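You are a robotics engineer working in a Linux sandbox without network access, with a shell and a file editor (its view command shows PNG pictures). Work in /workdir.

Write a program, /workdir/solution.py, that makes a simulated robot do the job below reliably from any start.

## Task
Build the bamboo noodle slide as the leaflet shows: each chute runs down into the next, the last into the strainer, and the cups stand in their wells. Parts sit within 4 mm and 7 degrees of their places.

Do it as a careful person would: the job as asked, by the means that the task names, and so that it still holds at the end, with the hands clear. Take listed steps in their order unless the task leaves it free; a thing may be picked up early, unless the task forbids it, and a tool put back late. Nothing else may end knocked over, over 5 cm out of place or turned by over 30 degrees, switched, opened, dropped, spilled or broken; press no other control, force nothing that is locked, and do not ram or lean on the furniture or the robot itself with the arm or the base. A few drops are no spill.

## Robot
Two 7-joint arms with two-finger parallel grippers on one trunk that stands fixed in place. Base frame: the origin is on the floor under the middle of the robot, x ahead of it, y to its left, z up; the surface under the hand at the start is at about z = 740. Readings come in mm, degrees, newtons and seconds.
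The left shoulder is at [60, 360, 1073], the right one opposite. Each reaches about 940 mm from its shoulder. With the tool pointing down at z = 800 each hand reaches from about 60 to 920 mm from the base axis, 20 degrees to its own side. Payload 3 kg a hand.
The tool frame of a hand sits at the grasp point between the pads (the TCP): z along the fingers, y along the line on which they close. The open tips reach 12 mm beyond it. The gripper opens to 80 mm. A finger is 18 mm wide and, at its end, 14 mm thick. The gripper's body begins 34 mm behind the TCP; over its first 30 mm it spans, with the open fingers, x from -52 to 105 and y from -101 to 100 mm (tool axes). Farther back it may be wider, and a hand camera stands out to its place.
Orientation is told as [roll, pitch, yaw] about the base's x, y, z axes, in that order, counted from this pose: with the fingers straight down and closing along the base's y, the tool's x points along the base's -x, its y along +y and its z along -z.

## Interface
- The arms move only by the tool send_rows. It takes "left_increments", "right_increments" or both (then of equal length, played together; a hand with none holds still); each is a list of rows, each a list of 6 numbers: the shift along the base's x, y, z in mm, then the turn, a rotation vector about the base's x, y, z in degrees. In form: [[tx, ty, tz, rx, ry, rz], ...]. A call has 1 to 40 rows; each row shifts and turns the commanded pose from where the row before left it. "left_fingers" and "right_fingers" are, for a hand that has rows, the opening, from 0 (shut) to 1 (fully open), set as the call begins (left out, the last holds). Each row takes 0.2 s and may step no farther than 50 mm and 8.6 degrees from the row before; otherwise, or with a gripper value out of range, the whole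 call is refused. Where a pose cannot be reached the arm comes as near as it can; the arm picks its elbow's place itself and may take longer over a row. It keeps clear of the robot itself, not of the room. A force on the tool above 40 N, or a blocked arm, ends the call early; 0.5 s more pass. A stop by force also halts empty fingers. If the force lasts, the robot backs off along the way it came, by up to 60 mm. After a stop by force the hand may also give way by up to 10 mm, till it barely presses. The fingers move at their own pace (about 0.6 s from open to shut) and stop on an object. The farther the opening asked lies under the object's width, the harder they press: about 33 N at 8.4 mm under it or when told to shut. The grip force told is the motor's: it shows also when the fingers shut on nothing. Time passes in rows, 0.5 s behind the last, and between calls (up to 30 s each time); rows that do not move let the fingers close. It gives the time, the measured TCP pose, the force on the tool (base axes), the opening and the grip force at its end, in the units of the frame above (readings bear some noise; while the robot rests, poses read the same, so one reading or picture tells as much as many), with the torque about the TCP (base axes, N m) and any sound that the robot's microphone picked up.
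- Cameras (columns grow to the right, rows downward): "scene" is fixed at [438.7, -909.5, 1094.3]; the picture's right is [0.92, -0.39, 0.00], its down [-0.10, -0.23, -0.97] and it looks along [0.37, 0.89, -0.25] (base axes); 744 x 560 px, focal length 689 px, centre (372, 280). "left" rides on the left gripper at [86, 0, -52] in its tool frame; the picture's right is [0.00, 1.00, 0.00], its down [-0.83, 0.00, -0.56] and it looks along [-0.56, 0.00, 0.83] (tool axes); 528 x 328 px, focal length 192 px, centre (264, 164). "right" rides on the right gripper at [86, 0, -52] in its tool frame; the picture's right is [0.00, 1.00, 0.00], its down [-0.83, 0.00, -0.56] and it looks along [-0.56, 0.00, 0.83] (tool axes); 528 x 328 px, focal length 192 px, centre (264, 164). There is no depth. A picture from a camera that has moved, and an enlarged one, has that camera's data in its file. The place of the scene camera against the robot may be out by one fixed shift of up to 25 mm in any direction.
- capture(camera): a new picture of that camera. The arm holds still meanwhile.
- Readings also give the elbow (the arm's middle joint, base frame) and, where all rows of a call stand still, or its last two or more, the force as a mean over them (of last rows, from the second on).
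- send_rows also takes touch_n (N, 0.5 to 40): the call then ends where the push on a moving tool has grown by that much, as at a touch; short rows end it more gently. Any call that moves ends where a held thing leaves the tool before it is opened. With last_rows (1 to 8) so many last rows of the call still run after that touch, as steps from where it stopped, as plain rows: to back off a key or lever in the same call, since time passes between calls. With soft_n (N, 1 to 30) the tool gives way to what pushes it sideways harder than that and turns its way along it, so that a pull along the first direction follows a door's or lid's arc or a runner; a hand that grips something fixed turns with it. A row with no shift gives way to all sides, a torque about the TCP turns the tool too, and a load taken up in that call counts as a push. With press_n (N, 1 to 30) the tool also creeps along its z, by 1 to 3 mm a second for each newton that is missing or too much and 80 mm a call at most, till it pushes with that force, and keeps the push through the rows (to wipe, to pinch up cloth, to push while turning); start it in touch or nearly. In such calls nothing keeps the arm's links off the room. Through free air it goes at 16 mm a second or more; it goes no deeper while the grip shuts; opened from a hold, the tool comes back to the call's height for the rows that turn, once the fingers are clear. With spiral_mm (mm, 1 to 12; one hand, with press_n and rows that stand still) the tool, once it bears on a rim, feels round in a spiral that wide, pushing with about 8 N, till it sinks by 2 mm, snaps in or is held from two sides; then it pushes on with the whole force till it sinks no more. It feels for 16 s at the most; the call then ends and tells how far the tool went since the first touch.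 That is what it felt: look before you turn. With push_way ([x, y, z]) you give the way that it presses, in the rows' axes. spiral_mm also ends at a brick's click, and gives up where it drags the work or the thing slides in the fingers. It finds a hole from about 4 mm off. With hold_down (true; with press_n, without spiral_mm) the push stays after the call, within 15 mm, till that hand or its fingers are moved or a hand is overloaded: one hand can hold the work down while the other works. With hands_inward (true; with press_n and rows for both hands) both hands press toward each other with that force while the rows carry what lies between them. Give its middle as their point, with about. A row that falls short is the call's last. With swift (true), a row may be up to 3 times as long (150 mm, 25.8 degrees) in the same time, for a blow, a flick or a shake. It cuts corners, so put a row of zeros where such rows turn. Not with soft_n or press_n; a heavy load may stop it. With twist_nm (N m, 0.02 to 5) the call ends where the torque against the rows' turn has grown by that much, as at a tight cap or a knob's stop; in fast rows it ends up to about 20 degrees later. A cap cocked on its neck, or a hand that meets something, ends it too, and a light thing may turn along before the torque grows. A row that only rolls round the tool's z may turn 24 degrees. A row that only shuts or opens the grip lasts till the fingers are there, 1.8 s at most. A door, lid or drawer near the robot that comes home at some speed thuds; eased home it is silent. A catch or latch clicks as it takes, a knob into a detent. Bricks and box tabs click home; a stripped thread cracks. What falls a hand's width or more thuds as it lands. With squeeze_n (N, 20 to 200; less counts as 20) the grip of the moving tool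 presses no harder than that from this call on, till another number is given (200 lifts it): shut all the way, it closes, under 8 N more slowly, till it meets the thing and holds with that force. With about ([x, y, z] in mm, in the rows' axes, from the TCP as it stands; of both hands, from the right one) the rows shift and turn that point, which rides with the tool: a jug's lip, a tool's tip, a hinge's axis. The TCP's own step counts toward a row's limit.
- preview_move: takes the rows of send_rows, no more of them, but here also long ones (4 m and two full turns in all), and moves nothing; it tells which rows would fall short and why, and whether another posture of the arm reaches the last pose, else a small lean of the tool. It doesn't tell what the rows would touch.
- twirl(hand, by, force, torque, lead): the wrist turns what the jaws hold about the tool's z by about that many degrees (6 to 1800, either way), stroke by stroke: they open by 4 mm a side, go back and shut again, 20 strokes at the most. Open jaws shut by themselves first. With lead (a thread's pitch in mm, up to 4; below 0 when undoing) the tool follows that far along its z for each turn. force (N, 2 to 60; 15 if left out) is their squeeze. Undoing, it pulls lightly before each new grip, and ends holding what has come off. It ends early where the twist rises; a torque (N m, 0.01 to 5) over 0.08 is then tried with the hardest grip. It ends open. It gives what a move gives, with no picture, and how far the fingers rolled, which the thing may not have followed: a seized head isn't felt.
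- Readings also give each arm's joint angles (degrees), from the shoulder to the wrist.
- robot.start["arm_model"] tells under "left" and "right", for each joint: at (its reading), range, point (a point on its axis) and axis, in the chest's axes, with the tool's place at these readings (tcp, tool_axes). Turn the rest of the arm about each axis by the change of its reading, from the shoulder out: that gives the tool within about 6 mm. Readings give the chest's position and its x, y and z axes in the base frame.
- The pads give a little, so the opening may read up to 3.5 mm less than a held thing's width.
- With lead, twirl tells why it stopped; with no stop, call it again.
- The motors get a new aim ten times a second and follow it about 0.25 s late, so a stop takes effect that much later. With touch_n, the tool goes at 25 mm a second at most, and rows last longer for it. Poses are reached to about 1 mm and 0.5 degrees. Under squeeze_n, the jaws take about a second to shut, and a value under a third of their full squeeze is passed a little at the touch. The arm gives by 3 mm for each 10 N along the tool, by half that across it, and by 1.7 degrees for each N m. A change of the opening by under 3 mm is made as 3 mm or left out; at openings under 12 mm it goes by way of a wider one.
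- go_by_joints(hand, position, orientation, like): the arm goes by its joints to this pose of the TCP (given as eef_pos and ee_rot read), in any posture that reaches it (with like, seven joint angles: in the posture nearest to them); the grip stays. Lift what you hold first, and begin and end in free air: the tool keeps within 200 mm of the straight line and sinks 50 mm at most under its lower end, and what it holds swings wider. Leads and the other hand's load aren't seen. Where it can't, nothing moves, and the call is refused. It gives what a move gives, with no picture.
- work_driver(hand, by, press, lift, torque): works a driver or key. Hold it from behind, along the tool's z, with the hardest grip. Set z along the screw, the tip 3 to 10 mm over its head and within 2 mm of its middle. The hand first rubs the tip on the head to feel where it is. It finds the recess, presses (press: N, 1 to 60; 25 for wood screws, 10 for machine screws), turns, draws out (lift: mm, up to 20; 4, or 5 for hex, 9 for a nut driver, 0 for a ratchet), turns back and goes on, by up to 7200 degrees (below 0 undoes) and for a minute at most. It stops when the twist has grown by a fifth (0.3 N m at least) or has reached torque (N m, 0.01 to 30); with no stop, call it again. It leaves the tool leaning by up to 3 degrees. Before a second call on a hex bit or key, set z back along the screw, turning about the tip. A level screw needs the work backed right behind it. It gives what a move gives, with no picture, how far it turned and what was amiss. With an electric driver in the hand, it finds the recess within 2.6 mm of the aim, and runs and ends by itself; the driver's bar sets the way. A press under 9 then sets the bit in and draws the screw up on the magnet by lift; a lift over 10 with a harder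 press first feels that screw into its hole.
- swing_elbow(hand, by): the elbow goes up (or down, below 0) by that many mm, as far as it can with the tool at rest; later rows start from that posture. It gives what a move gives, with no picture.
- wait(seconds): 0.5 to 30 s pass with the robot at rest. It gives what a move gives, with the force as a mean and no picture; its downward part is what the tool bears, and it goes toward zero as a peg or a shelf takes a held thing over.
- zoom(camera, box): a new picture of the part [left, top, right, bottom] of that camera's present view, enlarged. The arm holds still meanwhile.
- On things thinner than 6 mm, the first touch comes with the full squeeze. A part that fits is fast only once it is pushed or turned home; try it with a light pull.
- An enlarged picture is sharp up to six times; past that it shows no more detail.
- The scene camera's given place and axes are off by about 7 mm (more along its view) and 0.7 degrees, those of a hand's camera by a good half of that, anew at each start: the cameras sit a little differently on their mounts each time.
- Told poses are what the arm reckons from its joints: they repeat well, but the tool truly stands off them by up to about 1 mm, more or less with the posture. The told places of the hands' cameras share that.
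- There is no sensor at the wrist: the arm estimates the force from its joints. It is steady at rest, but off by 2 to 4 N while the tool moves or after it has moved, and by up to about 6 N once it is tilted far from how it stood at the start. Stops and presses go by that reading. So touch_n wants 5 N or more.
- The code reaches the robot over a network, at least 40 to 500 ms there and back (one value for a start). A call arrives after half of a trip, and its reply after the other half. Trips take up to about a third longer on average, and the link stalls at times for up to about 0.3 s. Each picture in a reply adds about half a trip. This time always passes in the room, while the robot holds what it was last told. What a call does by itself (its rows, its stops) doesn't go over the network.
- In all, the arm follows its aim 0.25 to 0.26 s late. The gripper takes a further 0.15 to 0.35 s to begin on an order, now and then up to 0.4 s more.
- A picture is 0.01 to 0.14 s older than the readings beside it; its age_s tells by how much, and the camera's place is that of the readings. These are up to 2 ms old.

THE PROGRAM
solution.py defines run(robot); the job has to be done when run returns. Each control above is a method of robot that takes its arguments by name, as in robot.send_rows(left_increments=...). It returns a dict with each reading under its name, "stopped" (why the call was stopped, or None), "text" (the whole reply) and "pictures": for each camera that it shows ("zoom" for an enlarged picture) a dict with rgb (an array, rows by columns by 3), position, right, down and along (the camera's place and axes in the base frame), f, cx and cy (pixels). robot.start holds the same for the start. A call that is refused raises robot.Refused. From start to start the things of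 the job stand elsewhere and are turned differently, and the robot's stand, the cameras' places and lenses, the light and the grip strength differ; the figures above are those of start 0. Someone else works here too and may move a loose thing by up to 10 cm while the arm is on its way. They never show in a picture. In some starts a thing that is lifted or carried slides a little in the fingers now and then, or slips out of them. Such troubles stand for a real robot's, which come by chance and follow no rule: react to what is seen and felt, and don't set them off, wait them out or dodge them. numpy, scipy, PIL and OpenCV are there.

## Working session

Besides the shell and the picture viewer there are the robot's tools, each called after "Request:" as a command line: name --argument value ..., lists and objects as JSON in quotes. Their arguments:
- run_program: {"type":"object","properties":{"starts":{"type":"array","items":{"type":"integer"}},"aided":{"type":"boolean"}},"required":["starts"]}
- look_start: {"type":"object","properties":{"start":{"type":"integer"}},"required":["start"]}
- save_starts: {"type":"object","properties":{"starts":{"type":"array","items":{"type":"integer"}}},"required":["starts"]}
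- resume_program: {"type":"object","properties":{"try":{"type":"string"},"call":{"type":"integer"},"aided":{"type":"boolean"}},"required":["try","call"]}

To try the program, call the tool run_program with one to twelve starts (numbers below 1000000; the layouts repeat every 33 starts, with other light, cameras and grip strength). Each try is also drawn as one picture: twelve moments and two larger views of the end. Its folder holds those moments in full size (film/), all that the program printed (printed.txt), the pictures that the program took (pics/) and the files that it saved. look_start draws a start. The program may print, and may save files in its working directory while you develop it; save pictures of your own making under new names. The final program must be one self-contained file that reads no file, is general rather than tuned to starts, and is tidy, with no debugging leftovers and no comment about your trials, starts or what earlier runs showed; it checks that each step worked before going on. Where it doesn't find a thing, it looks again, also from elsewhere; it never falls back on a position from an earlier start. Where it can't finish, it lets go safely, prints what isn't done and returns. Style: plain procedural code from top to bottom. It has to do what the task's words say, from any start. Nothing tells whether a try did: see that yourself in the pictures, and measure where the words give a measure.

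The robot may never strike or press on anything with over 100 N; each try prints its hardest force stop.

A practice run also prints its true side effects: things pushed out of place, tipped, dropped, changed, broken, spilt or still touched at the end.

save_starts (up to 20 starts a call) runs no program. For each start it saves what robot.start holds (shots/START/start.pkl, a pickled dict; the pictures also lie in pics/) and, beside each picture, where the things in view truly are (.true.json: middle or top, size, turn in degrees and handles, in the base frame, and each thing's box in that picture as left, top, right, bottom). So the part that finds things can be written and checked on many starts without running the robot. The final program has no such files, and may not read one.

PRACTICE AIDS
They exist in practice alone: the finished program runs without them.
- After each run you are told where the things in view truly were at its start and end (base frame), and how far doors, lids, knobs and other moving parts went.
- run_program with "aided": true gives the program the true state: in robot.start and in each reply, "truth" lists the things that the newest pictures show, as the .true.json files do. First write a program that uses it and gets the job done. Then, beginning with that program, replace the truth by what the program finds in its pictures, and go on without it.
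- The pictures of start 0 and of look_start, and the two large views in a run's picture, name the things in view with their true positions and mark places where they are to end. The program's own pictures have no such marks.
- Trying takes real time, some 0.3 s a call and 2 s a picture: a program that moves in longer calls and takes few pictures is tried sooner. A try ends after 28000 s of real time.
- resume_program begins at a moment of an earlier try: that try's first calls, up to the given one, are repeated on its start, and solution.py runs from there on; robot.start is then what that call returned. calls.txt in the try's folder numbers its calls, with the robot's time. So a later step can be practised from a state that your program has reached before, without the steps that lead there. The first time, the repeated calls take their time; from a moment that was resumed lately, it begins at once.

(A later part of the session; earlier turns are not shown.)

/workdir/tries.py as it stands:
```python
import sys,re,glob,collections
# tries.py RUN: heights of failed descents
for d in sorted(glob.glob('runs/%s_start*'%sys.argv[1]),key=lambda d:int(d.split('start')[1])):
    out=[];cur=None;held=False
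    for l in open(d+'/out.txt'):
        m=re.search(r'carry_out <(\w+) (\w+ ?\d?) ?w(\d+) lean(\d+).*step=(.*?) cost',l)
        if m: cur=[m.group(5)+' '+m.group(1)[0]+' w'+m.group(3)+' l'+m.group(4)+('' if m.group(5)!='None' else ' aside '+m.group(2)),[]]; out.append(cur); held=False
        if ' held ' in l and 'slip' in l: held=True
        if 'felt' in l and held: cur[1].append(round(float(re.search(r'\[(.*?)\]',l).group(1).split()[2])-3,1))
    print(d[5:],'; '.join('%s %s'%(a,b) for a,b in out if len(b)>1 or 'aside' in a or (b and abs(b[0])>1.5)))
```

Request:
run_program --starts '[1,2,5,8,10,11,13,14]' --aided true

```text
start 1: the program ran to its end; ended at 1004 s after 556 calls; force stops 0; side effects: somen post0 on the floor; picture: runs/012_start1/film.png
truly, at the start (base frame, mm): noodle slide board middle [794.0, -16.0, 759.0], turned -91.0 degrees; shortest bamboo post middle [720.0, 252.0, 769.0], turned -85.0 degrees; short bamboo post middle [760.0, 313.0, 790.0], turned -129.0 degrees; medium bamboo post middle [828.0, 227.0, 812.0], turned -85.0 degrees; tall bamboo post middle [851.0, 369.0, 833.0], turned -64.0 degrees; tallest bamboo post middle [865.0, 292.0, 855.0], turned -78.0 degrees; bamboo chute middle [605.0, -284.0, 765.0], turned -92.0 degrees; bamboo chute middle [692.0, -307.0, 765.0], turned 92.0 degrees; bamboo chute middle [766.0, -353.0, 765.0], turned -90.0 degrees; bamboo chute middle [860.0, -329.0, 765.0], turned 85.0 degrees; bamboo water spout middle [615.0, -143.0, 773.0], turned -101.0 degrees; wooden tub middle [625.0, 250.0, 762.0], turned -88.0 degrees; red strainer middle [704.0, 451.0, 765.0], turned -118.0 degrees; dipping cup middle [635.0, 131.0, 764.0], turned -108.0 degrees; dipping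 cup middle [584.0, 43.0, 764.0], turned -74.0 degrees; dipping cup middle [602.0, -44.0, 764.0], turned -78.0 degrees
truly, at the end (base frame, mm): noodle slide board middle [794.0, -16.0, 759.0], turned -91.0 degrees; shortest bamboo post middle [24.0, 544.0, 17.0], turned 176.0 degrees; short bamboo post middle [808.0, -160.0, 812.0], turned -91.0 degrees; medium bamboo post middle [856.0, -84.0, 834.0], turned 179.0 degrees; tall bamboo post middle [858.0, 36.0, 855.0], turned -90.0 degrees; tallest bamboo post middle [859.0, 136.0, 877.0], turned -91.0 degrees; bamboo chute middle [809.0, -160.0, 872.0], turned 179.0 degrees; bamboo chute middle [856.0, -83.0, 915.0], turned -91.0 degrees; bamboo chute middle [858.0, 38.0, 958.0], turned -91.0 degrees; bamboo chute middle [860.0, -329.0, 765.0], turned 85.0 degrees; bamboo water spout middle [859.0, 122.0, 1009.0], turned -91.0 degrees; wooden tub middle [752.0, -19.0, 776.0], turned -88.0 degrees; red strainer middle [751.0, -19.0, 791.0], turned -120.0 degrees; dipping cup middle [736.0, 68.0, 778.0], turned -108.0 degrees; dipping cup middle [796.0, 102.0, 778.0], turned -104.0 degrees; dipping cup middle [736.0, 137.0, 778.0], turned -109.0 degrees
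Not done: post 1, chute 1

start 2: the program ran to its end; ended at 638 s after 421 calls; force stops 0; side effects: none; picture: runs/012_start2/film.png
truly, at the start (base frame, mm): noodle slide board middle [781.0, -2.0, 759.0], turned -91.0 degrees; shortest bamboo post middle [747.0, 231.0, 769.0], turned -104.0 degrees; short bamboo post middle [753.0, 295.0, 790.0], turned -93.0 degrees; medium bamboo post middle [846.0, 242.0, 812.0], turned -76.0 degrees; tall bamboo post middle [723.0, 383.0, 833.0], turned -53.0 degrees; tallest bamboo post middle [901.0, 242.0, 855.0], turned -82.0 degrees; bamboo chute middle [586.0, -356.0, 765.0], turned -83.0 degrees; bamboo chute middle [672.0, -304.0, 765.0], turned 85.0 degrees; bamboo chute middle [740.0, -311.0, 765.0], turned -91.0 degrees; bamboo chute middle [944.0, -206.0, 765.0], turned 91.0 degrees; bamboo water spout middle [592.0, -135.0, 773.0], turned -97.0 degrees; wooden tub middle [635.0, 266.0, 762.0], turned -95.0 degrees; red strainer middle [608.0, 417.0, 765.0], turned -89.0 degrees; dipping cup middle [587.0, 158.0, 764.0], turned -109.0 degrees; dipping cup middle [609.0, 39.0, 764.0], turned -94.0 degrees; dipping cup middle [592.0, -37.0, 764.0], turned -81.0 degrees
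truly, at the end (base frame, mm): noodle slide board middle [781.0, -2.0, 759.0], turned -91.0 degrees; shortest bamboo post middle [723.0, -100.0, 791.0], turned -1.0 degrees; short bamboo post middle [794.0, -147.0, 812.0], turned 179.0 degrees; medium bamboo post middle [843.0, -71.0, 834.0], turned -91.0 degrees; tall bamboo post middle [845.0, 50.0, 855.0], turned -91.0 degrees; tallest bamboo post middle [847.0, 149.0, 877.0], turned -91.0 degrees; bamboo chute middle [844.0, -70.0, 915.0], turned -91.0 degrees; bamboo chute middle [722.0, -101.0, 829.0], turned 89.0 degrees; bamboo chute middle [795.0, -147.0, 872.0], turned 179.0 degrees; bamboo chute middle [845.0, 51.0, 958.0], turned -91.0 degrees; bamboo water spout middle [846.0, 135.0, 1009.0], turned -91.0 degrees; wooden tub middle [739.0, -5.0, 776.0], turned -97.0 degrees; red strainer middle [738.0, -5.0, 791.0], turned -90.0 degrees; dipping cup middle [722.0, 82.0, 778.0], turned -109.0 degrees; dipping cup middle [783.0, 116.0, 778.0], turned -95.0 degrees; dipping cup middle [723.0, 151.0, 778.0], turned -97.0 degrees
The noodle slide is built.

start 5: the program ran to its end; ended at 707 s after 431 calls; force stops 0; side effects: none; picture: runs/012_start5/film.png
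truly, at the start (base frame, mm): noodle slide board middle [798.0, -5.0, 759.0], turned -94.0 degrees; shortest bamboo post middle [731.0, 225.0, 769.0], turned -97.0 degrees; short bamboo post middle [784.0, 315.0, 790.0], turned -121.0 degrees; medium bamboo post middle [788.0, 246.0, 812.0], turned -93.0 degrees; tall bamboo post middle [844.0, 414.0, 833.0], turned -119.0 degrees; tallest bamboo post middle [878.0, 249.0, 855.0], turned -100.0 degrees; bamboo chute middle [594.0, -322.0, 765.0], turned -74.0 degrees; bamboo chute middle [686.0, -308.0, 765.0], turned 91.0 degrees; bamboo chute middle [760.0, -308.0, 765.0], turned -93.0 degrees; bamboo chute middle [828.0, -289.0, 765.0], turned 85.0 degrees; bamboo water spout middle [632.0, -132.0, 773.0], turned -90.0 degrees; wooden tub middle [633.0, 261.0, 762.0], turned -91.0 degrees; red strainer middle [692.0, 393.0, 765.0], turned -86.0 degrees; dipping cup middle [620.0, 152.0, 764.0], turned -97.0 degrees; dipping cup middle [604.0, 56.0, 764.0], turned -94.0 degrees; dipping cup middle [632.0, -35.0, 764.0], turned -87.0 degrees
truly, at the end (base frame, mm): noodle slide board middle [798.0, -5.0, 759.0], turned -94.0 degrees; shortest bamboo post middle [736.0, -100.0, 791.0], turned 176.0 degrees; short bamboo post middle [804.0, -150.0, 812.0], turned -93.0 degrees; medium bamboo post middle [857.0, -77.0, 834.0], turned 176.0 degrees; tall bamboo post middle [865.0, 43.0, 855.0], turned 176.0 degrees; tallest bamboo post middle [871.0, 143.0, 877.0], turned -94.0 degrees; bamboo chute middle [736.0, -101.0, 829.0], turned 86.0 degrees; bamboo chute middle [806.0, -150.0, 872.0], turned 177.0 degrees; bamboo chute middle [858.0, -75.0, 915.0], turned -94.0 degrees; bamboo chute middle [865.0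, 45.0, 958.0], turned -94.0 degrees; bamboo water spout middle [871.0, 129.0, 1009.0], turned -94.0 degrees; wooden tub middle [756.0, -6.0, 776.0], turned -95.0 degrees; red strainer middle [757.0, -6.0, 791.0], turned -89.0 degrees; dipping cup middle [743.0, 82.0, 778.0], turned -100.0 degrees; dipping cup middle [806.0, 112.0, 778.0], turned -97.0 degrees; dipping cup middle [748.0, 150.0, 778.0], turned -46.0 degrees
The noodle slide is built.

start 8: the program crashed; ended at 124 s after 75 calls; force stops 0; side effects: somen strainer is still touched; picture: runs/012_start8/film.png
truly, at the start (base frame, mm): noodle slide board middle [808.0, -4.0, 759.0], turned -95.0 degrees; shortest bamboo post middle [740.0, 233.0, 769.0], turned -95.0 degrees; short bamboo post middle [750.0, 291.0, 790.0], turned -105.0 degrees; medium bamboo post middle [832.0, 248.0, 812.0], turned -115.0 degrees; tall bamboo post middle [794.0, 366.0, 833.0], turned -81.0 degrees; tallest bamboo post middle [897.0, 275.0, 855.0], turned -94.0 degrees; bamboo chute middle [584.0, -297.0, 765.0], turned -90.0 degrees; bamboo chute middle [662.0, -344.0, 765.0], turned 90.0 degrees; bamboo chute middle [759.0, -343.0, 765.0], turned -90.0 degrees; bamboo chute middle [840.0, -318.0, 765.0], turned 96.0 degrees; bamboo water spout middle [594.0, -140.0, 773.0], turned -82.0 degrees; wooden tub middle [623.0, 232.0, 762.0], turned -88.0 degrees; red strainer middle [693.0, 408.0, 765.0], turned -102.0 degrees; dipping cup middle [616.0, 126.0, 764.0], turned -91.0 degrees; dipping cup middle [602.0, 38.0, 764.0], turned -93.0 degrees; dipping cup middle [624.0, -40.0, 764.0], turned -94.0 degrees
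truly, at the end (base frame, mm): noodle slide board middle [808.0, -4.0, 759.0], turned -95.0 degrees; shortest bamboo post middle [740.0, 233.0, 769.0], turned -95.0 degrees; short bamboo post middle [750.0, 291.0, 790.0], turned -105.0 degrees; medium bamboo post middle [832.0, 248.0, 812.0], turned -115.0 degrees; tall bamboo post middle [794.0, 366.0, 833.0], turned -81.0 degrees; tallest bamboo post middle [897.0, 275.0, 855.0], turned -94.0 degrees; bamboo chute middle [584.0, -297.0, 765.0], turned -90.0 degrees; bamboo chute middle [662.0, -344.0, 765.0], turned 90.0 degrees; bamboo chute middle [759.0, -343.0, 765.0], turned -90.0 degrees; bamboo chute middle [840.0, -318.0, 765.0], turned 96.0 degrees; bamboo water spout middle [594.0, -140.0, 773.0], turned -82.0 degrees; wooden tub middle [765.0, -3.0, 776.0], turned -91.0 degrees; red strainer middle [738.0, -2.0, 826.0], turned -107.0 degrees; dipping cup middle [616.0, 126.0, 764.0], turned -91.0 degrees; dipping cup middle [602.0, 38.0, 764.0], turned -93.0 degrees; dipping cup middle [624.0, -40.0, 764.0], turned -94.0 degrees
Traceback (most recent call last):
  File "solution.py", line 1726, in run
    try: _run(_Robot(robot))
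         ~~~~^^^^^^^^^^^^^^^
  File "solution.py", line 1632, in run
    install(name)
    ~~~~~~~^^^^^^
  File "solution.py", line 1662, in w
    try: r = fn(*a, **k)
             ~~^^^^^^^^^
  File "solution.py", line 1598, in install
    carry_out(move)
    ~~~~~~~~~^^^^^^
  File "solution.py", line 1662, in w
    try: r = fn(*a, **k)
             ~~^^^^^^^^^
  File "solution.py", line 1565, in carry_out
    set_down(move, origin)
    ~~~~~~~~^^^^^^^^^^^^^^
  File "solution.py", line 1662, in w
    try: r = fn(*a, **k)
             ~~^^^^^^^^^
  File "solution.py", line 1544, in set_down
    spots_ = [origin] * is_standing(dict(pose=origin)) + free_spots(thing, np.eye(4))[:200]
             ~~~~~~~~~^~~~~~~~~~~~~~~~~~~~~~~~~~~~~~~~
TypeError: can't multiply sequence by non-int of type 'numpy.bool'

start 10: the program ran to its end; ended at 884 s after 507 calls; force stops 0; side effects: none; picture: runs/012_start10/film.png
truly, at the start (base frame, mm): noodle slide board middle [774.0, -10.0, 759.0], turned -89.0 degrees; shortest bamboo post middle [759.0, 245.0, 769.0], turned -127.0 degrees; short bamboo post middle [821.0, 227.0, 790.0], turned -64.0 degrees; medium bamboo post middle [914.0, 175.0, 812.0], turned -115.0 degrees; tall bamboo post middle [806.0, 375.0, 833.0], turned -121.0 degrees; tallest bamboo post middle [884.0, 284.0, 855.0], turned -97.0 degrees; bamboo chute middle [615.0, -343.0, 765.0], turned -89.0 degrees; bamboo chute middle [688.0, -294.0, 765.0], turned 86.0 degrees; bamboo chute middle [772.0, -304.0, 765.0], turned -93.0 degrees; bamboo chute middle [860.0, -293.0, 765.0], turned 76.0 degrees; bamboo water spout middle [602.0, -162.0, 773.0], turned -93.0 degrees; wooden tub middle [633.0, 263.0, 762.0], turned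 -93.0 degrees; red strainer middle [678.0, 424.0, 765.0], turned -86.0 degrees; dipping cup middle [616.0, 165.0, 764.0], turned -85.0 degrees; dipping cup middle [599.0, 39.0, 764.0], turned -70.0 degrees; dipping cup middle [619.0, -56.0, 764.0], turned -80.0 degrees
truly, at the end (base frame, mm): noodle slide board middle [774.0, -10.0, 759.0], turned -89.0 degrees; shortest bamboo post middle [720.0, -110.0, 791.0], turned -89.0 degrees; short bamboo post middle [792.0, -153.0, 812.0], turned -89.0 degrees; medium bamboo post middle [839.0, -76.0, 834.0], turned -179.0 degrees; tall bamboo post middle [836.0, 44.0, 855.0], turned -88.0 degrees; tallest bamboo post middle [835.0, 144.0, 877.0], turned -89.0 degrees; bamboo chute middle [839.0, -74.0, 915.0], turned -90.0 degrees; bamboo chute middle [794.0, -154.0, 872.0], turned -179.0 degrees; bamboo chute middle [720.0, -112.0, 829.0], turned 91.0 degrees; bamboo chute middle [837.0, 45.0, 958.0], turned -89.0 degrees; bamboo water spout middle [835.0, 130.0, 1009.0], turned -89.0 degrees; wooden tub middle [731.0, -15.0, 776.0], turned -94.0 degrees; red strainer middle [732.0, -14.0, 791.0], turned -85.0 degrees; dipping cup middle [710.0, 141.0, 778.0], turned -100.0 degrees; dipping cup middle [712.0, 73.0, 778.0], turned -69.0 degrees; dipping cup middle [772.0, 108.0, 778.0], turned -78.0 degrees
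The noodle slide is built.

start 11: the program ran to its end; ended at 712 s after 459 calls; force stops 0; side effects: none; picture: runs/012_start11/film.png
truly, at the start (base frame, mm): noodle slide board middle [781.0, -11.0, 759.0], turned -87.0 degrees; shortest bamboo post middle [731.0, 236.0, 769.0], turned -93.0 degrees; short bamboo post middle [872.0, 247.0, 790.0], turned -100.0 degrees; medium bamboo post middle [782.0, 251.0, 812.0], turned -94.0 degrees; tall bamboo post middle [709.0, 289.0, 833.0], turned -80.0 degrees; tallest bamboo post middle [933.0, 291.0, 855.0], turned -80.0 degrees; bamboo chute middle [605.0, -311.0, 765.0], turned -82.0 degrees; bamboo chute middle [692.0, -308.0, 765.0], turned 93.0 degrees; bamboo chute middle [768.0, -328.0, 765.0], turned -90.0 degrees; bamboo chute middle [851.0, -332.0, 765.0], turned 105.0 degrees; bamboo water spout middle [605.0, -170.0, 773.0], turned -94.0 degrees; wooden tub middle [602.0, 258.0, 762.0], turned -92.0 degrees; red strainer middle [680.0, 414.0, 765.0], turned -127.0 degrees; dipping cup middle [612.0, 159.0, 764.0], turned -94.0 degrees; dipping cup middle [582.0, 31.0, 764.0], turned -88.0 degrees; dipping cup middle [605.0, -41.0, 764.0], turned -93.0 degrees
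truly, at the end (base frame, mm): noodle slide board middle [781.0, -11.0, 759.0], turned -87.0 degrees; shortest bamboo post middle [729.0, -113.0, 791.0], turned 3.0 degrees; short bamboo post middle [803.0, -154.0, 812.0], turned -87.0 degrees; medium bamboo post middle [847.0, -75.0, 834.0], turned -88.0 degrees; tall bamboo post middle [842.0, 45.0, 855.0], turned -177.0 degrees; tallest bamboo post middle [837.0, 144.0, 877.0], turned -88.0 degrees; bamboo chute middle [804.0, -154.0, 872.0], turned -177.0 degrees; bamboo chute middle [729.0, -115.0, 829.0], turned 93.0 degrees; bamboo chute middle [847.0, -74.0, 915.0], turned -87.0 degrees; bamboo chute middle [841.0, 46.0, 958.0], turned -87.0 degrees; bamboo water spout middle [838.0, 131.0, 1009.0], turned -87.0 degrees; wooden tub middle [739.0, -17.0, 776.0], turned -89.0 degrees; red strainer middle [738.0, -17.0, 791.0], turned -124.0 degrees; dipping cup middle [712.0, 139.0, 778.0], turned -91.0 degrees; dipping cup middle [716.0, 69.0, 778.0], turned -86.0 degrees; dipping cup middle [775.0, 106.0, 778.0], turned -89.0 degrees
The noodle slide is built.

start 13: the program crashed; ended at 348 s after 217 calls; force stops 0; side effects: somen post1 is still touched; picture: runs/012_start13/film.png
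truly, at the start (base frame, mm): noodle slide board middle [759.0, -17.0, 759.0], turned -85.0 degrees; shortest bamboo post middle [743.0, 219.0, 769.0], turned -91.0 degrees; short bamboo post middle [768.0, 314.0, 790.0], turned -105.0 degrees; medium bamboo post middle [816.0, 238.0, 812.0], turned -77.0 degrees; tall bamboo post middle [786.0, 370.0, 833.0], turned -89.0 degrees; tallest bamboo post middle [871.0, 225.0, 855.0], turned -94.0 degrees; bamboo chute middle [588.0, -291.0, 765.0], turned -94.0 degrees; bamboo chute middle [671.0, -346.0, 765.0], turned 89.0 degrees; bamboo chute middle [769.0, -343.0, 765.0], turned -93.0 degrees; bamboo chute middle [869.0, -327.0, 765.0], turned 85.0 degrees; bamboo water spout middle [596.0, -149.0, 773.0], turned -98.0 degrees; wooden tub middle [616.0, 264.0, 762.0], turned -82.0 degrees; red strainer middle [658.0, 437.0, 765.0], turned -110.0 degrees; dipping cup middle [587.0, 129.0, 764.0], turned -106.0 degrees; dipping cup middle [585.0, 50.0, 764.0], turned -94.0 degrees; dipping cup middle [586.0, -43.0, 764.0], turned -85.0 degrees
truly, at the end (base frame, mm): noodle slide board middle [759.0, -17.0, 759.0], turned -85.0 degrees; shortest bamboo post middle [712.0, -121.0, 791.0], turned -85.0 degrees; short bamboo post middle [772.0, -162.0, 813.0], turned -87.0 degrees; medium bamboo post middle [816.0, 238.0, 812.0], turned -77.0 degrees; tall bamboo post middle [786.0, 370.0, 833.0], turned -89.0 degrees; tallest bamboo post middle [871.0, 225.0, 855.0], turned -94.0 degrees; bamboo chute middle [588.0, -291.0, 765.0], turned -94.0 degrees; bamboo chute middle [671.0, -346.0, 765.0], turned 89.0 degrees; bamboo chute middle [769.0, -343.0, 765.0], turned -93.0 degrees; bamboo chute middle [869.0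, -327.0, 765.0], turned 85.0 degrees; bamboo water spout middle [596.0, -149.0, 773.0], turned -98.0 degrees; wooden tub middle [717.0, -26.0, 776.0], turned -76.0 degrees; red strainer middle [717.0, -25.0, 791.0], turned -105.0 degrees; dipping cup middle [692.0, 61.0, 778.0], turned -101.0 degrees; dipping cup middle [685.0, 129.0, 778.0], turned -103.0 degrees; dipping cup middle [749.0, 100.0, 778.0], turned -79.0 degrees
Traceback (most recent call last):
  File "solution.py", line 1726, in run
    try: _run(_Robot(robot))
         ~~~~^^^^^^^^^^^^^^^
  File "solution.py", line 1632, in run
    install(name)
    ~~~~~~~^^^^^^
  File "solution.py", line 1662, in w
    try: r = fn(*a, **k)
             ~~^^^^^^^^^
  File "solution.py", line 1598, in install
    carry_out(move)
    ~~~~~~~~~^^^^^^
  File "solution.py", line 1662, in w
    try: r = fn(*a, **k)
             ~~^^^^^^^^^
  File "solution.py", line 1565, in carry_out
    set_down(move, origin)
    ~~~~~~~~^^^^^^^^^^^^^^
  File "solution.py", line 1662, in w
    try: r = fn(*a, **k)
             ~~^^^^^^^^^
  File "solution.py", line 1544, in set_down
    spots_ = [origin] * is_standing(dict(pose=origin)) + free_spots(thing, np.eye(4))[:200]
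             ~~~~~~~~~^~~~~~~~~~~~~~~~~~~~~~~~~~~~~~~~
TypeError: can't multiply sequence by non-int of type 'numpy.bool'

start 14: the program ran to its end; ended at 761 s after 466 calls; force stops 0; side effects: none; picture: runs/012_start14/film.png
truly, at the start (base frame, mm): noodle slide board middle [786.0, -25.0, 759.0], turned -88.0 degrees; shortest bamboo post middle [721.0, 284.0, 769.0], turned -102.0 degrees; short bamboo post middle [796.0, 307.0, 790.0], turned -110.0 degrees; medium bamboo post middle [782.0, 213.0, 812.0], turned -84.0 degrees; tall bamboo post middle [743.0, 377.0, 833.0], turned -58.0 degrees; tallest bamboo post middle [866.0, 280.0, 855.0], turned -56.0 degrees; bamboo chute middle [607.0, -298.0, 765.0], turned -96.0 degrees; bamboo chute middle [690.0, -325.0, 765.0], turned 93.0 degrees; bamboo chute middle [761.0, -344.0, 765.0], turned -85.0 degrees; bamboo chute middle [845.0, -346.0, 765.0], turned 92.0 degrees; bamboo water spout middle [612.0, -163.0, 773.0], turned -90.0 degrees; wooden tub middle [605.0, 258.0, 762.0], turned -94.0 degrees; red strainer middle [636.0, 391.0, 765.0], turned -94.0 degrees; dipping cup middle [602.0, 153.0, 764.0], turned -69.0 degrees; dipping cup middle [587.0, 71.0, 764.0], turned -90.0 degrees; dipping cup middle [601.0, -59.0, 764.0], turned -90.0 degrees
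truly, at the end (base frame, mm): noodle slide board middle [786.0, -25.0, 759.0], turned -88.0 degrees; shortest bamboo post middle [733.0, -125.0, 791.0], turned 2.0 degrees; short bamboo post middle [806.0, -168.0, 812.0], turned -88.0 degrees; medium bamboo post middle [852.0, -90.0, 834.0], turned -88.0 degrees; tall bamboo post middle [848.0, 31.0, 855.0], turned -88.0 degrees; tallest bamboo post middle [845.0, 130.0, 877.0], turned -88.0 degrees; bamboo chute middle [808.0, -168.0, 872.0], turned -177.0 degrees; bamboo chute middle [852.0, -88.0, 915.0], turned -87.0 degrees; bamboo chute middle [848.0, 32.0, 958.0], turned -88.0 degrees; bamboo chute middle [733.0, -126.0, 829.0], turned 92.0 degrees; bamboo water spout middle [665.0, -95.0, 774.0], turned -18.0 degrees; wooden tub middle [745.0, -30.0, 776.0], turned -92.0 degrees; red strainer middle [744.0, -30.0, 791.0], turned -92.0 degrees; dipping cup middle [782.0, 93.0, 778.0], turned -68.0 degrees; dipping cup middle [724.0, 56.0, 778.0], turned -88.0 degrees; dipping cup middle [722.0, 125.0, 778.0], turned -117.0 degrees
Not done: spout
```

```bash
cd /workdir; python3 brief.py 012; python3 tries.py 012
```

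```text
== runs/012_start1
 48 check_seat tub False [ 0.7 0.5 -0.2 0.6 -0.6 -0. ] (0.11, 1957) 
 48 check_seat cup 1 False [-1.1 -0.2 -0.4 -0.2 0.9 -0. ] (0.11, 2134) 
 48 check_seat cup 2 False [-0.6 1.1 -0.8 0.8 0.8 0. ] (0.11, 2221) 
 48 check_seat cup 3 False [-0.3 0.5 -0.7 0.2 0.3 0. ] (0.1, 2013) 
 48 check_seat post 1 False [ 0.2 -0. 0. -0.2 -0.2 0.3] (0.1, 1389) 
   94   <left strainer w15 lean12 hd15 step=strainer cost0 at (703,450,740|y-0 l0) goal (750,-21,765|y-0 l0)>
 101 approach FAILED 
 101 take FAILED 
  208   <left post 1 w33 lean12 hd45 step=None cost0 at (719,251,740|y4 l0) goal (600,0,740|y-0 l0)>
 228 #152 STOP row 12 (left hand): the held thing left the tool [626.7, 61.4, 862.3] F [0.6, 1.1, -0.7] o 0.0 
 230 travel False left [599.4 0.7 794.3 0. -11.9 44.4] err [27.3 60.7 68. 0.2 0.1 1.6] [39.0, 31.1, -10.0, 108.9, -10.6, 38.3, 84.7] 
 230 put FAILED 
 230 search left 
 247 check_seat post 1 False [ 0.1 -0.8 0. -0. 0.1 -0. ] (0.09, 158) 
 252 check_seat post 1 False [ 0.2 0.6 -0. -0.1 0.2 -0.1] (0.11, 244) 
 255 check_seat post 1 False [ 0.6 0.6 -0.1 -0.1 0.3 0. ] (0.11, 295) 
 266 check_seat post 1 False [ 0.2 1.4 0.3 -0.2 0.2 0. ] (0.16, 387) 
 272 check_seat post 1 False [-0.2 1.1 0.3 -0.2 0.1 -0. ] (0.14, 474) 
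 276 check_seat post 1 False [-0.4 1.1 -0.1 -0.1 0. -0. ] (0.15, 561) 
 279 check_seat post 1 False [-0.1 0.9 -0. -0.2 0.1 -0. ] (0.13, 647) 
 289 NOTE no move for post 1 
  289   <left post 2 w33 lean0 hd30 step=None cost0 at (759,311,740|y-38 l0) goal (600,-35,740|y-0 l0)>
 318 check_map lost [('<cup (735.2,67.3,755.8|y-0.5 l0.2)>', (0.29, 116)), ('<post 1 (0.0,0.0,0.0|y0.0 l0.0)>', (0.95, 84))] 
 318 search left 
 335 check_seat post 1 False [ 0.3 -0.2 0.2 0.1 0.2 -0. ] (0.15, 158) 
 340 check_seat post 1 False [-0. 0.8 0.1 0. 0.2 -0.1] (0.15, 244) 
 342 check_seat post 1 False [ 0.4 0.5 -0.3 -0. 0.3 -0. ] (0.14, 280) 
 354 check_seat post 1 False [ 0.8 2.4 -0.4 -0.2 0.3 0. ] (0.17, 325) 
 360 check_seat post 1 False [ 0.4 1.6 0.3 -0.3 0.2 -0. ] (0.17, 473) 
 364 check_seat post 1 False [ 0.7 2.1 -0.4 -0.1 0.1 -0.1] (0.16, 463) 
 367 check_seat post 1 False [ 0.6 1.9 -0.5 -0.1 0.1 -0.1] (0.14, 533) 
  472   <left post 5 w33 lean23 hd180 step=post 5 cost0 at (865,291,740|y12 l0) goal (858,134,761|y-0 l0)>
 488 #287 STOP row 5 (left hand): the held thing left the tool [866.2, 290.6, 975.4] F [0.4, 0.0, 0.7] o 14.4 
 489 #288 STOP row 4 (left hand): the held thing left the tool [866.2, 290.5, 1017.7] F [-1.1, 0.0, 1.3] o 0.0 
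 490 travel False left [ 859.5 134.4 987.6 -0.2 24.1 -181. ] err [ 6.7 156.1 30.1 0.2 0. 14. ] [-1.4, 40.4, 10.3, 74.8, -20.9, 43.9, -149.5] 
 490 put FAILED 
 490 search left 
  634   <right chute w4 lean31 hd0 step=chute 4 cost3 at (766,-354,740|y-90 l0) goal (858,36,933|y-91 l0)>
 656 held True slip(tool) [ 1.3 0.4 2.9 3.5 -1.4 -1.1] pose (861.3,37.7,956.1|y-91.2 l3.8) board (793.2,-15.5,739.4|y-90.8 l0.3) sup (0.7, 202) 
 657 held True slip(tool) [ 1.3 0.6 3.1 4. -1.5 -1.1] pose (858.6,35.7,955.9|y-91.1 l0.4) board (793.2,-15.5,739.4|y-90.7 l0.4) sup (0.69, 202) 
  672   <left spout w51 lean23 hd270 step=spout cost0 at (617,-129,740|y-100 l0) goal (860,136,975|y-90 l0)>
 679 check_map lost [('<board (792.7,-15.3,739.2|y-90.9 l0.4)>', (0.28, 92)), ('<tub (750.4,-18.1,753.8|y-0.6 l0.5)>', (0.56, 54)), ('<strainer (750.7,-18.4,765.8|y-0.7 l0.4)>', (0.94, 94)), 
 679 check_seat tub False [-1. -1.6 -1.3 -0.3 0.1 -0. ] (0.35, 108) 
 679 check_seat post 1 False [ 1.4 -0.2 0.3 0. 0.1 0. ] (0.11, 91) 
 679 approach FAILED 
 679 take FAILED 
 679 search left 
 691 check_seat tub False [-0.9 -0.9 -0.4 0. -0. -0. ] (0.21, 68) 
 691 check_seat chute 3 False [-0.2 0.3 -0.8 -0. 0. -0.1] (0.43, 214) 
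 697 check_seat tub False [-0.4 1. -0.6 -0.6 -0. 0. ] (0.38, 122) 
 700 check_seat tub False [-0.6 0.7 0.4 -0.7 0.2 0. ] (0.2, 286) 
 713 check_seat tub False [ 0.1 1.5 -1.2 -0.2 -0.1 0. ] (0.32, 179) 
 718 check_seat tub False [-0.3 0.8 -2.3 -0.3 -0.2 0. ] (0.45, 201) 
 723 check_seat tub False [ 0.1 1.5 2.3 -0.2 -0.4 0. ] (0.23, 729) 
 727 check_seat tub False [ 0.4 2.1 1.7 -0.2 -0.3 0. ] (0.26, 836) 
  738   <left strainer w15 lean12 hd330 step=None cost0 at (751,-19,765|y0 l0) goal (630,-35,740|y-0 l0)>
 759 check_map lost [('<tub (750.4,-18.1,753.8|y-0.6 l0.5)>', (0.56, 54)), ('<cup (794.9,101.5,756.1|y-90.7 l0.4)>', (0.24, 55)), ('<post 1 (0.0,0.0,0.0|y0.0 l0.0)>', (0.95, 84))] 
 767 search left 
  825   <left spout w51 lean23 hd45 step=spout cost1 at (617,-130,740|y-100 l0) goal (859,136,976|y-90 l0)>
 860 search left 
  915   <left strainer w15 lean12 hd0 step=strainer cost0 at (630,-35,740|y-0 l0) goal (751,-19,765|y-0 l0)>
 943 NOTE no move for post 1 
 949 search left 
 1004 NOTE no move for post 1 
 1004 END real 1522 cpu 149 moves 20
== runs/012_start2
 49 check_seat tub False [ 0.4 0.6 -0.2 0.1 -0.4 0. ] (0.1, 1948) 
 49 check_seat cup 1 False [-0.4 -1.2 0.4 -1. 0.6 -0. ] (0.13, 2105) 
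 49 check_seat cup 2 False [-1. 0.6 -1.3 0.5 1.1 0. ] (0.11, 2129) 
 49 check_seat cup 3 False [-0.7 0. -0.4 -0.3 0.8 -0. ] (0.1, 1948) 
 49 check_seat post 1 False [ 0.7 -0.4 -0.4 0.3 -0.4 0.2] (0.1, 1139) 
 638 END real 1105 cpu 58 moves 18
== runs/012_start5
 53 check_seat tub False [ 0.7 0.3 0.2 0.2 -0.6 -0. ] (0.09, 1995) 
 53 check_seat cup 1 False [-0.2 0.3 -0. 0.3 0.4 0. ] (0.1, 2140) 
 53 check_seat cup 2 False [-0.4 1.3 -0.6 1.1 0.9 0. ] (0.11, 2172) 
 53 check_seat cup 3 False [-1. 0.5 -1.3 -0.1 0.8 -0. ] (0.12, 1928) 
 53 check_seat post 1 False [-0.3 -0.4 0.8 0. -0.2 0.1] (0.1, 1408) 
  578   <right chute w43 lean12 hd0 step=None cost4 at (827,-287,740|y85 l0) goal (600,35,740|y-90 l0)>
 630 NOTE go_by_joints [-30.7, 14.6, 10.5, 100.3, 23.4, 71.6, -109.3] 
 706 END real 1116 cpu 54 moves 18
== runs/012_start8
 50 check_seat tub False [ 0.5 -0.2 0.7 -0.2 -0.7 0. ] (0.1, 2007) 
 50 check_seat cup 1 False [-0.8 -0.6 -0. -0.5 1.2 -0. ] (0.11, 2176) 
 50 check_seat cup 2 False [-0.5 1.4 -1.1 0.7 0.7 0. ] (0.12, 2180) 
 50 check_seat cup 3 False [-1. 0.6 -0.3 0.2 1.2 0. ] (0.12, 1937) 
 50 check_seat post 1 False [ 0.2 -0.6 0.6 -0. -0. 0.3] (0.1, 1428) 
   97   <left strainer w15 lean12 hd0 step=strainer cost0 at (692,407,740|y-0 l0) goal (765,-4,765|y-4 l0)>
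 118 held True slip(tool) [-22.7 0.5 17.2 -0.8 0.2 -3.6] pose (789.5,-4.3,777.2|y-1.0 l0.2) board (807.7,-4.1,740.0|y-94.8 l0.1) sup (0.72, 92) 
 120 held True slip(tool) [-22.6 0.9 17.4 -0.7 0.2 -3.9] pose (763.2,-3.6,788.4|y-0.8 l0.1) board (807.6,-4.1,740.1|y-94.8 l0.1) sup (0.65, 100) 
 121 #72 STOP row 5 (left hand): touch [739.6, -3.5, 842.3] F [1.0, 0.0, 1.7] o 14.7 
 124 check_map lost [('<tub (765.2,-4.6,754.5|y-4.5 l0.2)>', (0.3, 61))] 
 124 held True slip(tool) [-22.8 0.7 17.2 -0.5 1.7 -3.8] pose (762.6,-3.5,789.0|y-0.8 l1.6) board (807.7,-4.2,740.1|y-94.7 l0.1) sup (0.7, 98) 
 124 put FAILED 
 124 set_down <left strainer w15 lean12 hd0 step=strainer cost0.1 at (762.6,-3.5,789.0|y-0.8 l1.6) goal (765.3,-4.5,765.4|y-4.8 l0.0)> (692.7,407.6,740.5|y-0.0 l0.1) 
 124 Traceback (most recent call last): 
 set_down(move, origin) 
 File "solution.py", line 1544, in set_down 
TypeError: can't multiply sequence by non-int of type 'numpy.bool' 
== runs/012_start10
 54 check_seat tub False [ 0.5 0.5 0.5 0.3 -0.6 -0. ] (0.1, 1887) 
 54 check_seat cup 1 False [-0.5 -0.9 -0.2 -0.5 0.5 -0. ] (0.11, 2044) 
 54 check_seat cup 2 False [ 0.2 1.5 -0.9 0.9 -0.1 -0. ] (0.1, 2176) 
 54 check_seat cup 3 False [-0.2 0.3 -1.1 -0.1 0.2 0. ] (0.1, 1925) 
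 54 check_seat post 1 False [ 0.4 -0.5 -0. 0.2 -0.2 -0.1] (0.09, 1331) 
  568   <right chute w43 lean26 hd0 step=chute 3 cost2 at (614,-345,739|y-89 l0) goal (840,-76,889|y-88 l0)>
 577 check_map lost [('<chute (721.0,-111.0,804.7|y91.3 l0.3)>', (0.3, 67))] 
 577 approach FAILED 
 577 take FAILED 
  577   <right chute w43 lean26 hd0 step=chute 3 cost2 at (615,-346,739|y-88 l0) goal (840,-77,888|y-88 l0)>
 590 #351 STOP row 7 (right hand): the held thing left the tool [614.9, -347.0, 979.5] F [-1.4, -1.3, -3.8] o 0.0 
 592 travel False right [840.4 -77.7 949.9 -11. -24.1 93.7] err [-225.5 -269.3 29.6 -0. -0. -0.3] [-55.9, 9.0, 53.1, 129.4, 28.5, 40.5, -118.2] 
 592 put FAILED 
 592 search right 
 606 check_seat chute 3 False [-0.5 -0.4 -0.4 -0.3 0. 0.5] (0.14, 224) 
 611 check_seat chute 3 False [ 0.4 -0.1 -0.4 -0.3 0.1 0.2] (0.14, 280) 
 611 check_seat chute 4 False [ 0.5 -0.2 0.1 -0.1 0.1 0.5] (0.06, 77) 
 616 check_seat chute 3 False [-0.4 -0.7 0.1 -0.3 0.2 0.5] (0.16, 335) 
 616 check_seat chute 4 False [ 0.7 -0.3 0.4 -0.1 0.1 0.5] (0.09, 116) 
  749   <right chute w43 lean16 hd0 step=None cost3 at (860,-292,739|y75 l0) goal (600,210,739|y90 l0)>
 796 NOTE go_by_joints [-30.4, 14.7, 10.4, 99.9, 23.3, 71.9, -109.3] 
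 883 END real 1453 cpu 81 moves 22
== runs/012_start11
 48 check_seat tub False [ 0.4 0.4 0.1 0.4 -0.1 -0. ] (0.09, 1890) 
 48 check_seat cup 1 False [-0.5 -0.5 -0.4 -0.2 1.1 -0. ] (0.1, 2100) 
 48 check_seat cup 2 False [ 0.4 0.9 -0.3 1. 0. 0. ] (0.09, 2183) 
 48 check_seat cup 3 False [-0.8 0.1 -0.7 -0.3 0.5 -0. ] (0.1, 1957) 
 48 check_seat post 1 False [-0. -0.2 1.6 0.2 0. 0.2] (0.09, 1367) 
  212   <left post 1 w33 lean12 hd255 step=None cost4 at (730,234,740|y-8 l0) goal (600,0,740|y-87 l0)>
 223 take FAILED 
  223   <left post 3 w33 lean0 hd15 step=None cost0 at (781,250,740|y-3 l0) goal (600,35,740|y2 l0)>
 223 NOTE tight route 2.5 
  257   <left post 1 w33 lean12 hd255 step=None cost3 at (730,234,740|y-3 l0) goal (600,175,740|y92 l0)>
 268 NOTE tight route 2.5 
 286 NOTE tight route 2.5 
  346   <left post 2 w33 lean12 hd30 step=None cost1 at (872,246,740|y-10 l0) goal (600,-70,740|y2 l0)>
 388 NOTE go_by_joints [-28.6, 15.1, 8.4, 99.4, 23.6, 72.4, -108.9] 
 712 END real 1178 cpu 74 moves 20
== runs/012_start13
 50 check_seat tub False [ 0.5 0.1 0. 0.4 -0.3 -0. ] (0.1, 1811) 
 50 check_seat cup 1 False [-1.1 -0.1 0.1 -0.3 0.3 -0. ] (0.1, 1891) 
 50 check_seat cup 2 False [-0.8 1.1 -0.1 1.2 0.4 0. ] (0.12, 2165) 
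 50 check_seat cup 3 False [ 0.6 1.1 -0.2 0.8 -0.4 -0. ] (0.12, 1751) 
 50 check_seat post 1 False [-0.2 -0.6 1.1 0.3 0. 0.1] (0.09, 1334) 
  324   <right post 2 w33 lean0 hd0 step=post 2 cost0 at (599,-35,740|y5 l0) goal (786,-159,761|y5 l0)>
 337 #209 STOP row 5 (right hand): the held thing left the tool [599.2, -35.5, 845.0] F [-1.1, 1.7, 0.4] o 14.3 
 343 held True slip(tool) [ 8.8 1. 2.5 -1.9 27.9 -0.7] pose (745.0,-160.5,792.5|y6.3 l27.9) board (758.9,-16.9,740.0|y-85.0 l0.1) sup (0.44, 145) 
 347 held True slip(tool) [-2.3 1.3 13.6 -0.2 66.8 -1.3] pose (757.0,-163.0,798.2|y3.9 l38.9) board (758.7,-16.6,740.1|y-84.9 l0.1) sup (0.48, 139) 
 347 put FAILED 
 347 set_down <right post 2 w33 lean0 hd0 step=post 2 cost0.0 at (757.0,-163.0,798.2|y3.9 l38.9) goal (786.9,-159.3,761.7|y5.1 l0.1)> (598.3,-35.3,740.1|y4.9 l0.0) 
 347 Traceback (most recent call last): 
 set_down(move, origin) 
 File "solution.py", line 1544, in set_down 
TypeError: can't multiply sequence by non-int of type 'numpy.bool' 
== runs/012_start14
 52 check_seat tub False [ 0.6 0.2 -0.3 0.4 -0.2 -0. ] (0.1, 1882) 
 52 check_seat cup 1 False [-1. -0.3 0.1 -0.3 1. -0. ] (0.11, 2093) 
 52 check_seat cup 2 False [ 0.3 1.4 0.2 1.2 -0.3 -0. ] (0.1, 2228) 
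 52 check_seat cup 3 False [-0.9 0.5 -0.8 0.2 0.6 0. ] (0.1, 2035) 
 52 check_seat post 1 False [ 0.3 0.4 0.2 -0.1 0.1 -0. ] (0.09, 1374) 
  214   <left post 1 w33 lean34 hd195 step=post 1 cost4 at (721,284,740|y-7 l0) goal (733,-125,762|y1 l0)>
 225 NO ROUTE left [ 696.3 281.2 897.9 -0. 34. -172.6] [ 695.9 281.7 808. -0. 34. -177.6] 
 225 travel False left [ 695.9 281.7 808. -0. 34. -177.6] err [ 1.2 -0.3 89.3 -0.3 -0.2 5.4] [-18.7, 26.8, 21.5, 118.5, -82.9, 12.5, -95.6] 
 225 approach FAILED 
 225 take FAILED 
  684   <left spout w51 lean23 hd270 step=spout cost0 at (612,-148,740|y-89 l0) goal (846,132,975|y-88 l0)>
 699 #440 STOP row 5 (left hand): the held thing left the tool [612.7, -149.1, 955.8] F [0.9, -0.3, 1.3] o 0.0 
 701 travel False left [ 846.7 132.6 1054. -0.4 24.3 -178.4] err [-234. -281.7 -98.2 -0. 0.3 -1.4] [65.8, 37.9, -25.2, 90.9, -4.4, 37.7, -129.1] 
 701 put FAILED 
 701 search left 
 713 check_seat spout False [ 0.3 -0.2 0.9 -0.1 -0.2 0.1] (0.13, 217) 
 718 check_seat spout False [ 0.3 -0.6 -0.5 0.2 -0.1 -0. ] (0.11, 264) 
 722 check_seat spout False [ 0.3 -0.6 -0.4 0.2 0.1 -0.2] (0.12, 341) 
 749 NOTE no move for spout 
 758 NOTE no move for spout 
 758 NOTE no move for spout 
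 758 END real 1273 cpu 89 moves 20
012_start1 strainer l w15 l12 [2.1]; None l w33 l12 aside post 1 []; None l w33 l0 aside post 2 [1.7]; post 4 l w33 l34 [1.9]; post 5 l w33 l23 [2.2]; chute 4 r w4 l31 [1.9]; None l w15 l12 aside strainer  [1.2]; strainer l w15 l12 [2.2]
012_start2 strainer l w15 l11 [2.0]; None l w33 l0 aside post 1 [1.2]; post 3 l w33 l43 [1.7]; post 4 l w33 l23 [2.1]; post 5 l w33 l34 [1.7]; None r w4 l44 aside chute  [0.7]; chute 2 r w43 l12 [1.7]; None l w43 l0 aside chute  [1.3]; chute 4 l w4 l23 [1.7]
012_start5 tub l w4 l5 [1.6]; strainer l w15 l12 [2.4]; None l w33 l12 aside post 1 [1.6]; post 1 r w33 l0 [1.6]; None l w33 l12 aside post 2 [1.5]; post 3 l w33 l51 [1.7]; post 4 l w33 l34 [2.4]; post 5 l w33 l34 [2.1]; chute 2 r w4 l23 [1.9]; chute 3 r w4 l23 [1.9]; None r w43 l12 aside chute  [1.2]; chute 4 l w4 l27 [2.5]; spout l w51 l33 [2.1]
012_start8 tub l w4 l5 [1.6]; strainer l w15 l12 [21.6]
012_start10 strainer l w15 l12 [2.4]; None l w33 l12 aside post 1 [1.6]; None l w33 l12 aside post 2 [2.1]; post 3 l w33 l52 [2.8]; post 5 l w33 l23 [1.8]; chute 1 r w43 l12 [14.9, 2.1]; chute 2 r w4 l23 [2.2]; None r w33 l89 aside chute  [1.3]; None r w4 l34 aside chute  [0.2]; chute 3 r w4 l24 [2.2]; None r w43 l16 aside chute  [1.6]; chute 4 l w4 l19 [2.0]; spout l w51 l23 [1.7]
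012_start11 strainer l w15 l11 [2.2]; None l w33 l12 aside post 1 []; None l w33 l0 aside post 3 [3.1]; None l w33 l12 aside post 1 [2.3]; None l w33 l12 aside post 2 [1.7]; post 3 r w33 l23 [1.9]; post 4 l w33 l23 [2.1]; post 5 l w33 l34 [1.9]; chute 1 r w43 l10 [1.8]; chute 2 r w43 l12 [2.2]; chute 3 r w4 l19 [2.3]; None r w43 l10 aside chute  [1.8]; chute 4 l w4 l30 [2.0]; spout l w51 l23 [1.6]
012_start13 strainer l w15 l0 [2.1]; None l w33 l12 aside post 1 [1.5]; post 1 r w33 l0 [1.7]; None l w33 l12 aside post 2 [1.4]
012_start14 strainer l w15 l12 [2.2]; None l w33 l23 aside post 1 [1.7]; None l w33 l23 aside post 5 [1.7]; None l w33 l0 aside post 2 [1.6]; None l w33 l0 aside post 3 [2.7]; post 3 r w33 l23 [1.8]; post 4 l w33 l23 [2.0]; post 5 l w33 l23 [2.2]; chute 1 r w43 l10 [1.6]; chute 2 r w43 l12 [1.6]; chute 4 r w4 l31 [2.1]
```

```bash
cd /workdir; awk '$1>=684' runs/012_start14/out.txt | cut -c1-420 | grep -v '^ *[0-9]* *identified' | head -60
```

```text
  684   carry_out <left spout w51 lean23 hd270 step=spout cost0.4 at (612.8,-148.9,740.0|y-89.1 l0.0) goal (846.0,132.4,975.7|y-88.3 l0.2)>
  690      look095 #432 left [ 593.5 -150.9  924.5   -0.2   24.2 -179.2] [192, 1068] o 63.5 q [  95.   -5.   34. -126.]
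  690      fit_loose <spout (611.8,-149.6,740.1|y-89.5 l0.1)>
  692      look096 #435 left [ 593.3 -151.3  834.3   -0.3   24.1 -179.6] [192, 655] o 63.5 q [  94.   -4.   26. -125.]
  692      fit_loose <spout (611.9,-149.6,740.1|y-89.6 l0.1)>
  694        #437 no touch None [612.8, -149.3, 794.2] F [-2.4, -0.1, 1.6] o 63.5
  696     felt True off at point [0.8 0.3 0.1] track [-0.5 -1.5 -0.7  0.3 -0.2 -0. ]
  698     closed 51.5 33.2 [-2.4, -0.2, 1.7]
  699        #440 STOP stopped in row 5 (left hand): the held thing left the tool; the commanded pose is now the measured one [612.7, -149.1, 955.8] F [0.9, -0.3, 1.3] o 0.0
  701     travel False left [ 846.7  132.6 1054.    -0.4   24.3 -178.4] err [-234.  -281.7  -98.2   -0.     0.3   -1.4] [65.8, 37.9, -25.2, 90.9, -4.4, 37.7, -129.1]
  701    put FAILED
  701   search left
  707    look097 #444 left [ 749.3  200.  1070.6    0.2   29.9 -180.2] [192] o 79.7 q [ 108.    2.   27. -167.]
  713    look098 #446 left [ 719.7  290.1 1080.3   -4.2  -14.1  -75.1] [192] o 79.7 q [ 90.  32.  74. -87.]
  713      not borne out <spout (845.1,129.5,976.3|y-88.0 l0.2)> (0.13, 217)
  713     check_seat spout False [ 0.3 -0.2  0.9 -0.1 -0.2  0.1] (0.13, 217)
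  713     suspects [ 545 1100 -560  630] False 0.40<spout (1026.4,-235.8,740.0|y-63.0 l0.0)>
  718    look099 #448 left [ 590.5   89.6 1070.1    0.2   -0.1   35. ] [192] o 79.7 q [108.  14.  65.  53.]
  718      not borne out <spout (845.0,129.8,975.3|y-88.1 l0.2)> (0.11, 264)
  718     check_seat spout False [ 0.3 -0.6 -0.5  0.2 -0.1 -0. ] (0.11, 264)
  718     suspects [ 545 1100 -560  630] False
  722    look100 #450 left [ 700.3  329.2 1070.2   -0.1   -0.     0.2] [192] o 79.7 q [ 96.  21.  70. -10.]
  722      not borne out <spout (845.1,129.8,975.4|y-88.3 l0.2)> (0.12, 341)
  722     check_seat spout False [ 0.3 -0.6 -0.4  0.2  0.1 -0.2] (0.12, 341)
  722     suspects [ 545 1100 -560  630] False 0.41<spout (1017.1,-413.6,740.0|y71.2 l0.0)>
  722    suspects [ 545 1100 -560  630] True 1.09<spout (642.2,-122.5,771.1|y-22.5 l93.9)> 1.07<spout (643.5,-122.5,769.0|y156.6 l91.7)> 1.06<spout (643.1,-121.5,769.6|y161.0 l91.4)> 0.83<spout (660.0,-73.3,816.4|y-47.5 l170.6)> 0.76<spout (637.3,-94.1,805.6|y94.8 l153.7)> 0.74<spout (644.2,-84.5,803.3|y40.3 l160.5)> 0.71<spout (623.2,-102.8,773.5|y98.6 l81.5)> 0.62<spout (643.5,-89.3,801.2|y-109.8 l160.2)>
  722    cpu suspects 8
  722    examine left [664.8 -96.2 761.7]
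  737     look101 #453 left [ 671.4  -86.9  924.4   -0.2   15.2 -120.3] [192, 482] o 79.7 q [ 65.   4.  68. -83.]
  740     look102 #456 left [ 677.7  -97.9  924.5    0.    15.4 -180.3] [192, 481] o 79.7 q [  81.   -2.   44. -140.]
  749     look103 #459 left [ 657.6 -106.8  924.1    0.1   15.1   50. ] [192, 481] o 79.7 q [64. 45. 75. 67.]
  749      suspects [ 535.  795. -226.   34.] True 1.08<spout (645.2,-123.3,766.7|y-5.9 l91.0)> 1.06<spout (644.8,-123.2,764.8|y161.4 l88.6)> 1.00<spout (655.4,-77.0,814.7|y-42.9 l175.2)> 0.96<spout (672.6,-39.3,769.5|y159.2 l92.6)> 0.95<spout (642.9,-123.8,766.8|y-19.5 l90.2)> 0.91<spout (672.6,-39.6,768.9|y-31.1 l92.3)> 0.90<spout (647.8,-111.3,791.4|y61.8 l159.3)> 0.85<spout (663.4,-73.8,798.5|y-99.9 l169.5)>
  749      fit_loose <spout (644.8,-123.1,766.0|y-14.3 l90.2)>
  749   NOTE no move for spout
  749  inspect
  758   look104 #461 left [ 659.8  509.3 1073.7   -0.2  -25.   -79.9] [589] o 79.7 q [  98.   39.   79. -118.]
  758   look105 #462 right [ 659.9 -512.  1075.6   -0.2  -25.1   80.2] [484] o 80.0 q [ 100.   12.   69. -102.]
  758  install tub
  758  install strainer
  758  install cup 1
  758  install cup 2
  758  install cup 3
  758  install post 1
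  758  install post 2
  758  install post 3
  758  install post 4
  758  install post 5
  758  install chute 1
  758  install chute 2
  758  install chute 3
  758  install chute 4
  758  install spout
  758   NOTE no move for spout
  758  inspect
  758   look106 #463 left [ 659.8  509.3 1073.7   -0.2  -25.   -79.9] [587] o 79.7 q [  98.   39.   79. -118.]
  758   look107 #464 right [ 659.9 -512.  1075.6   -0.2  -25.1   80.2] [485] o 80.0 q [ 100.   12.   69. -102.]
  758  install tub
  758  install strainer
  758  install cup 1
  758  install cup 2
```

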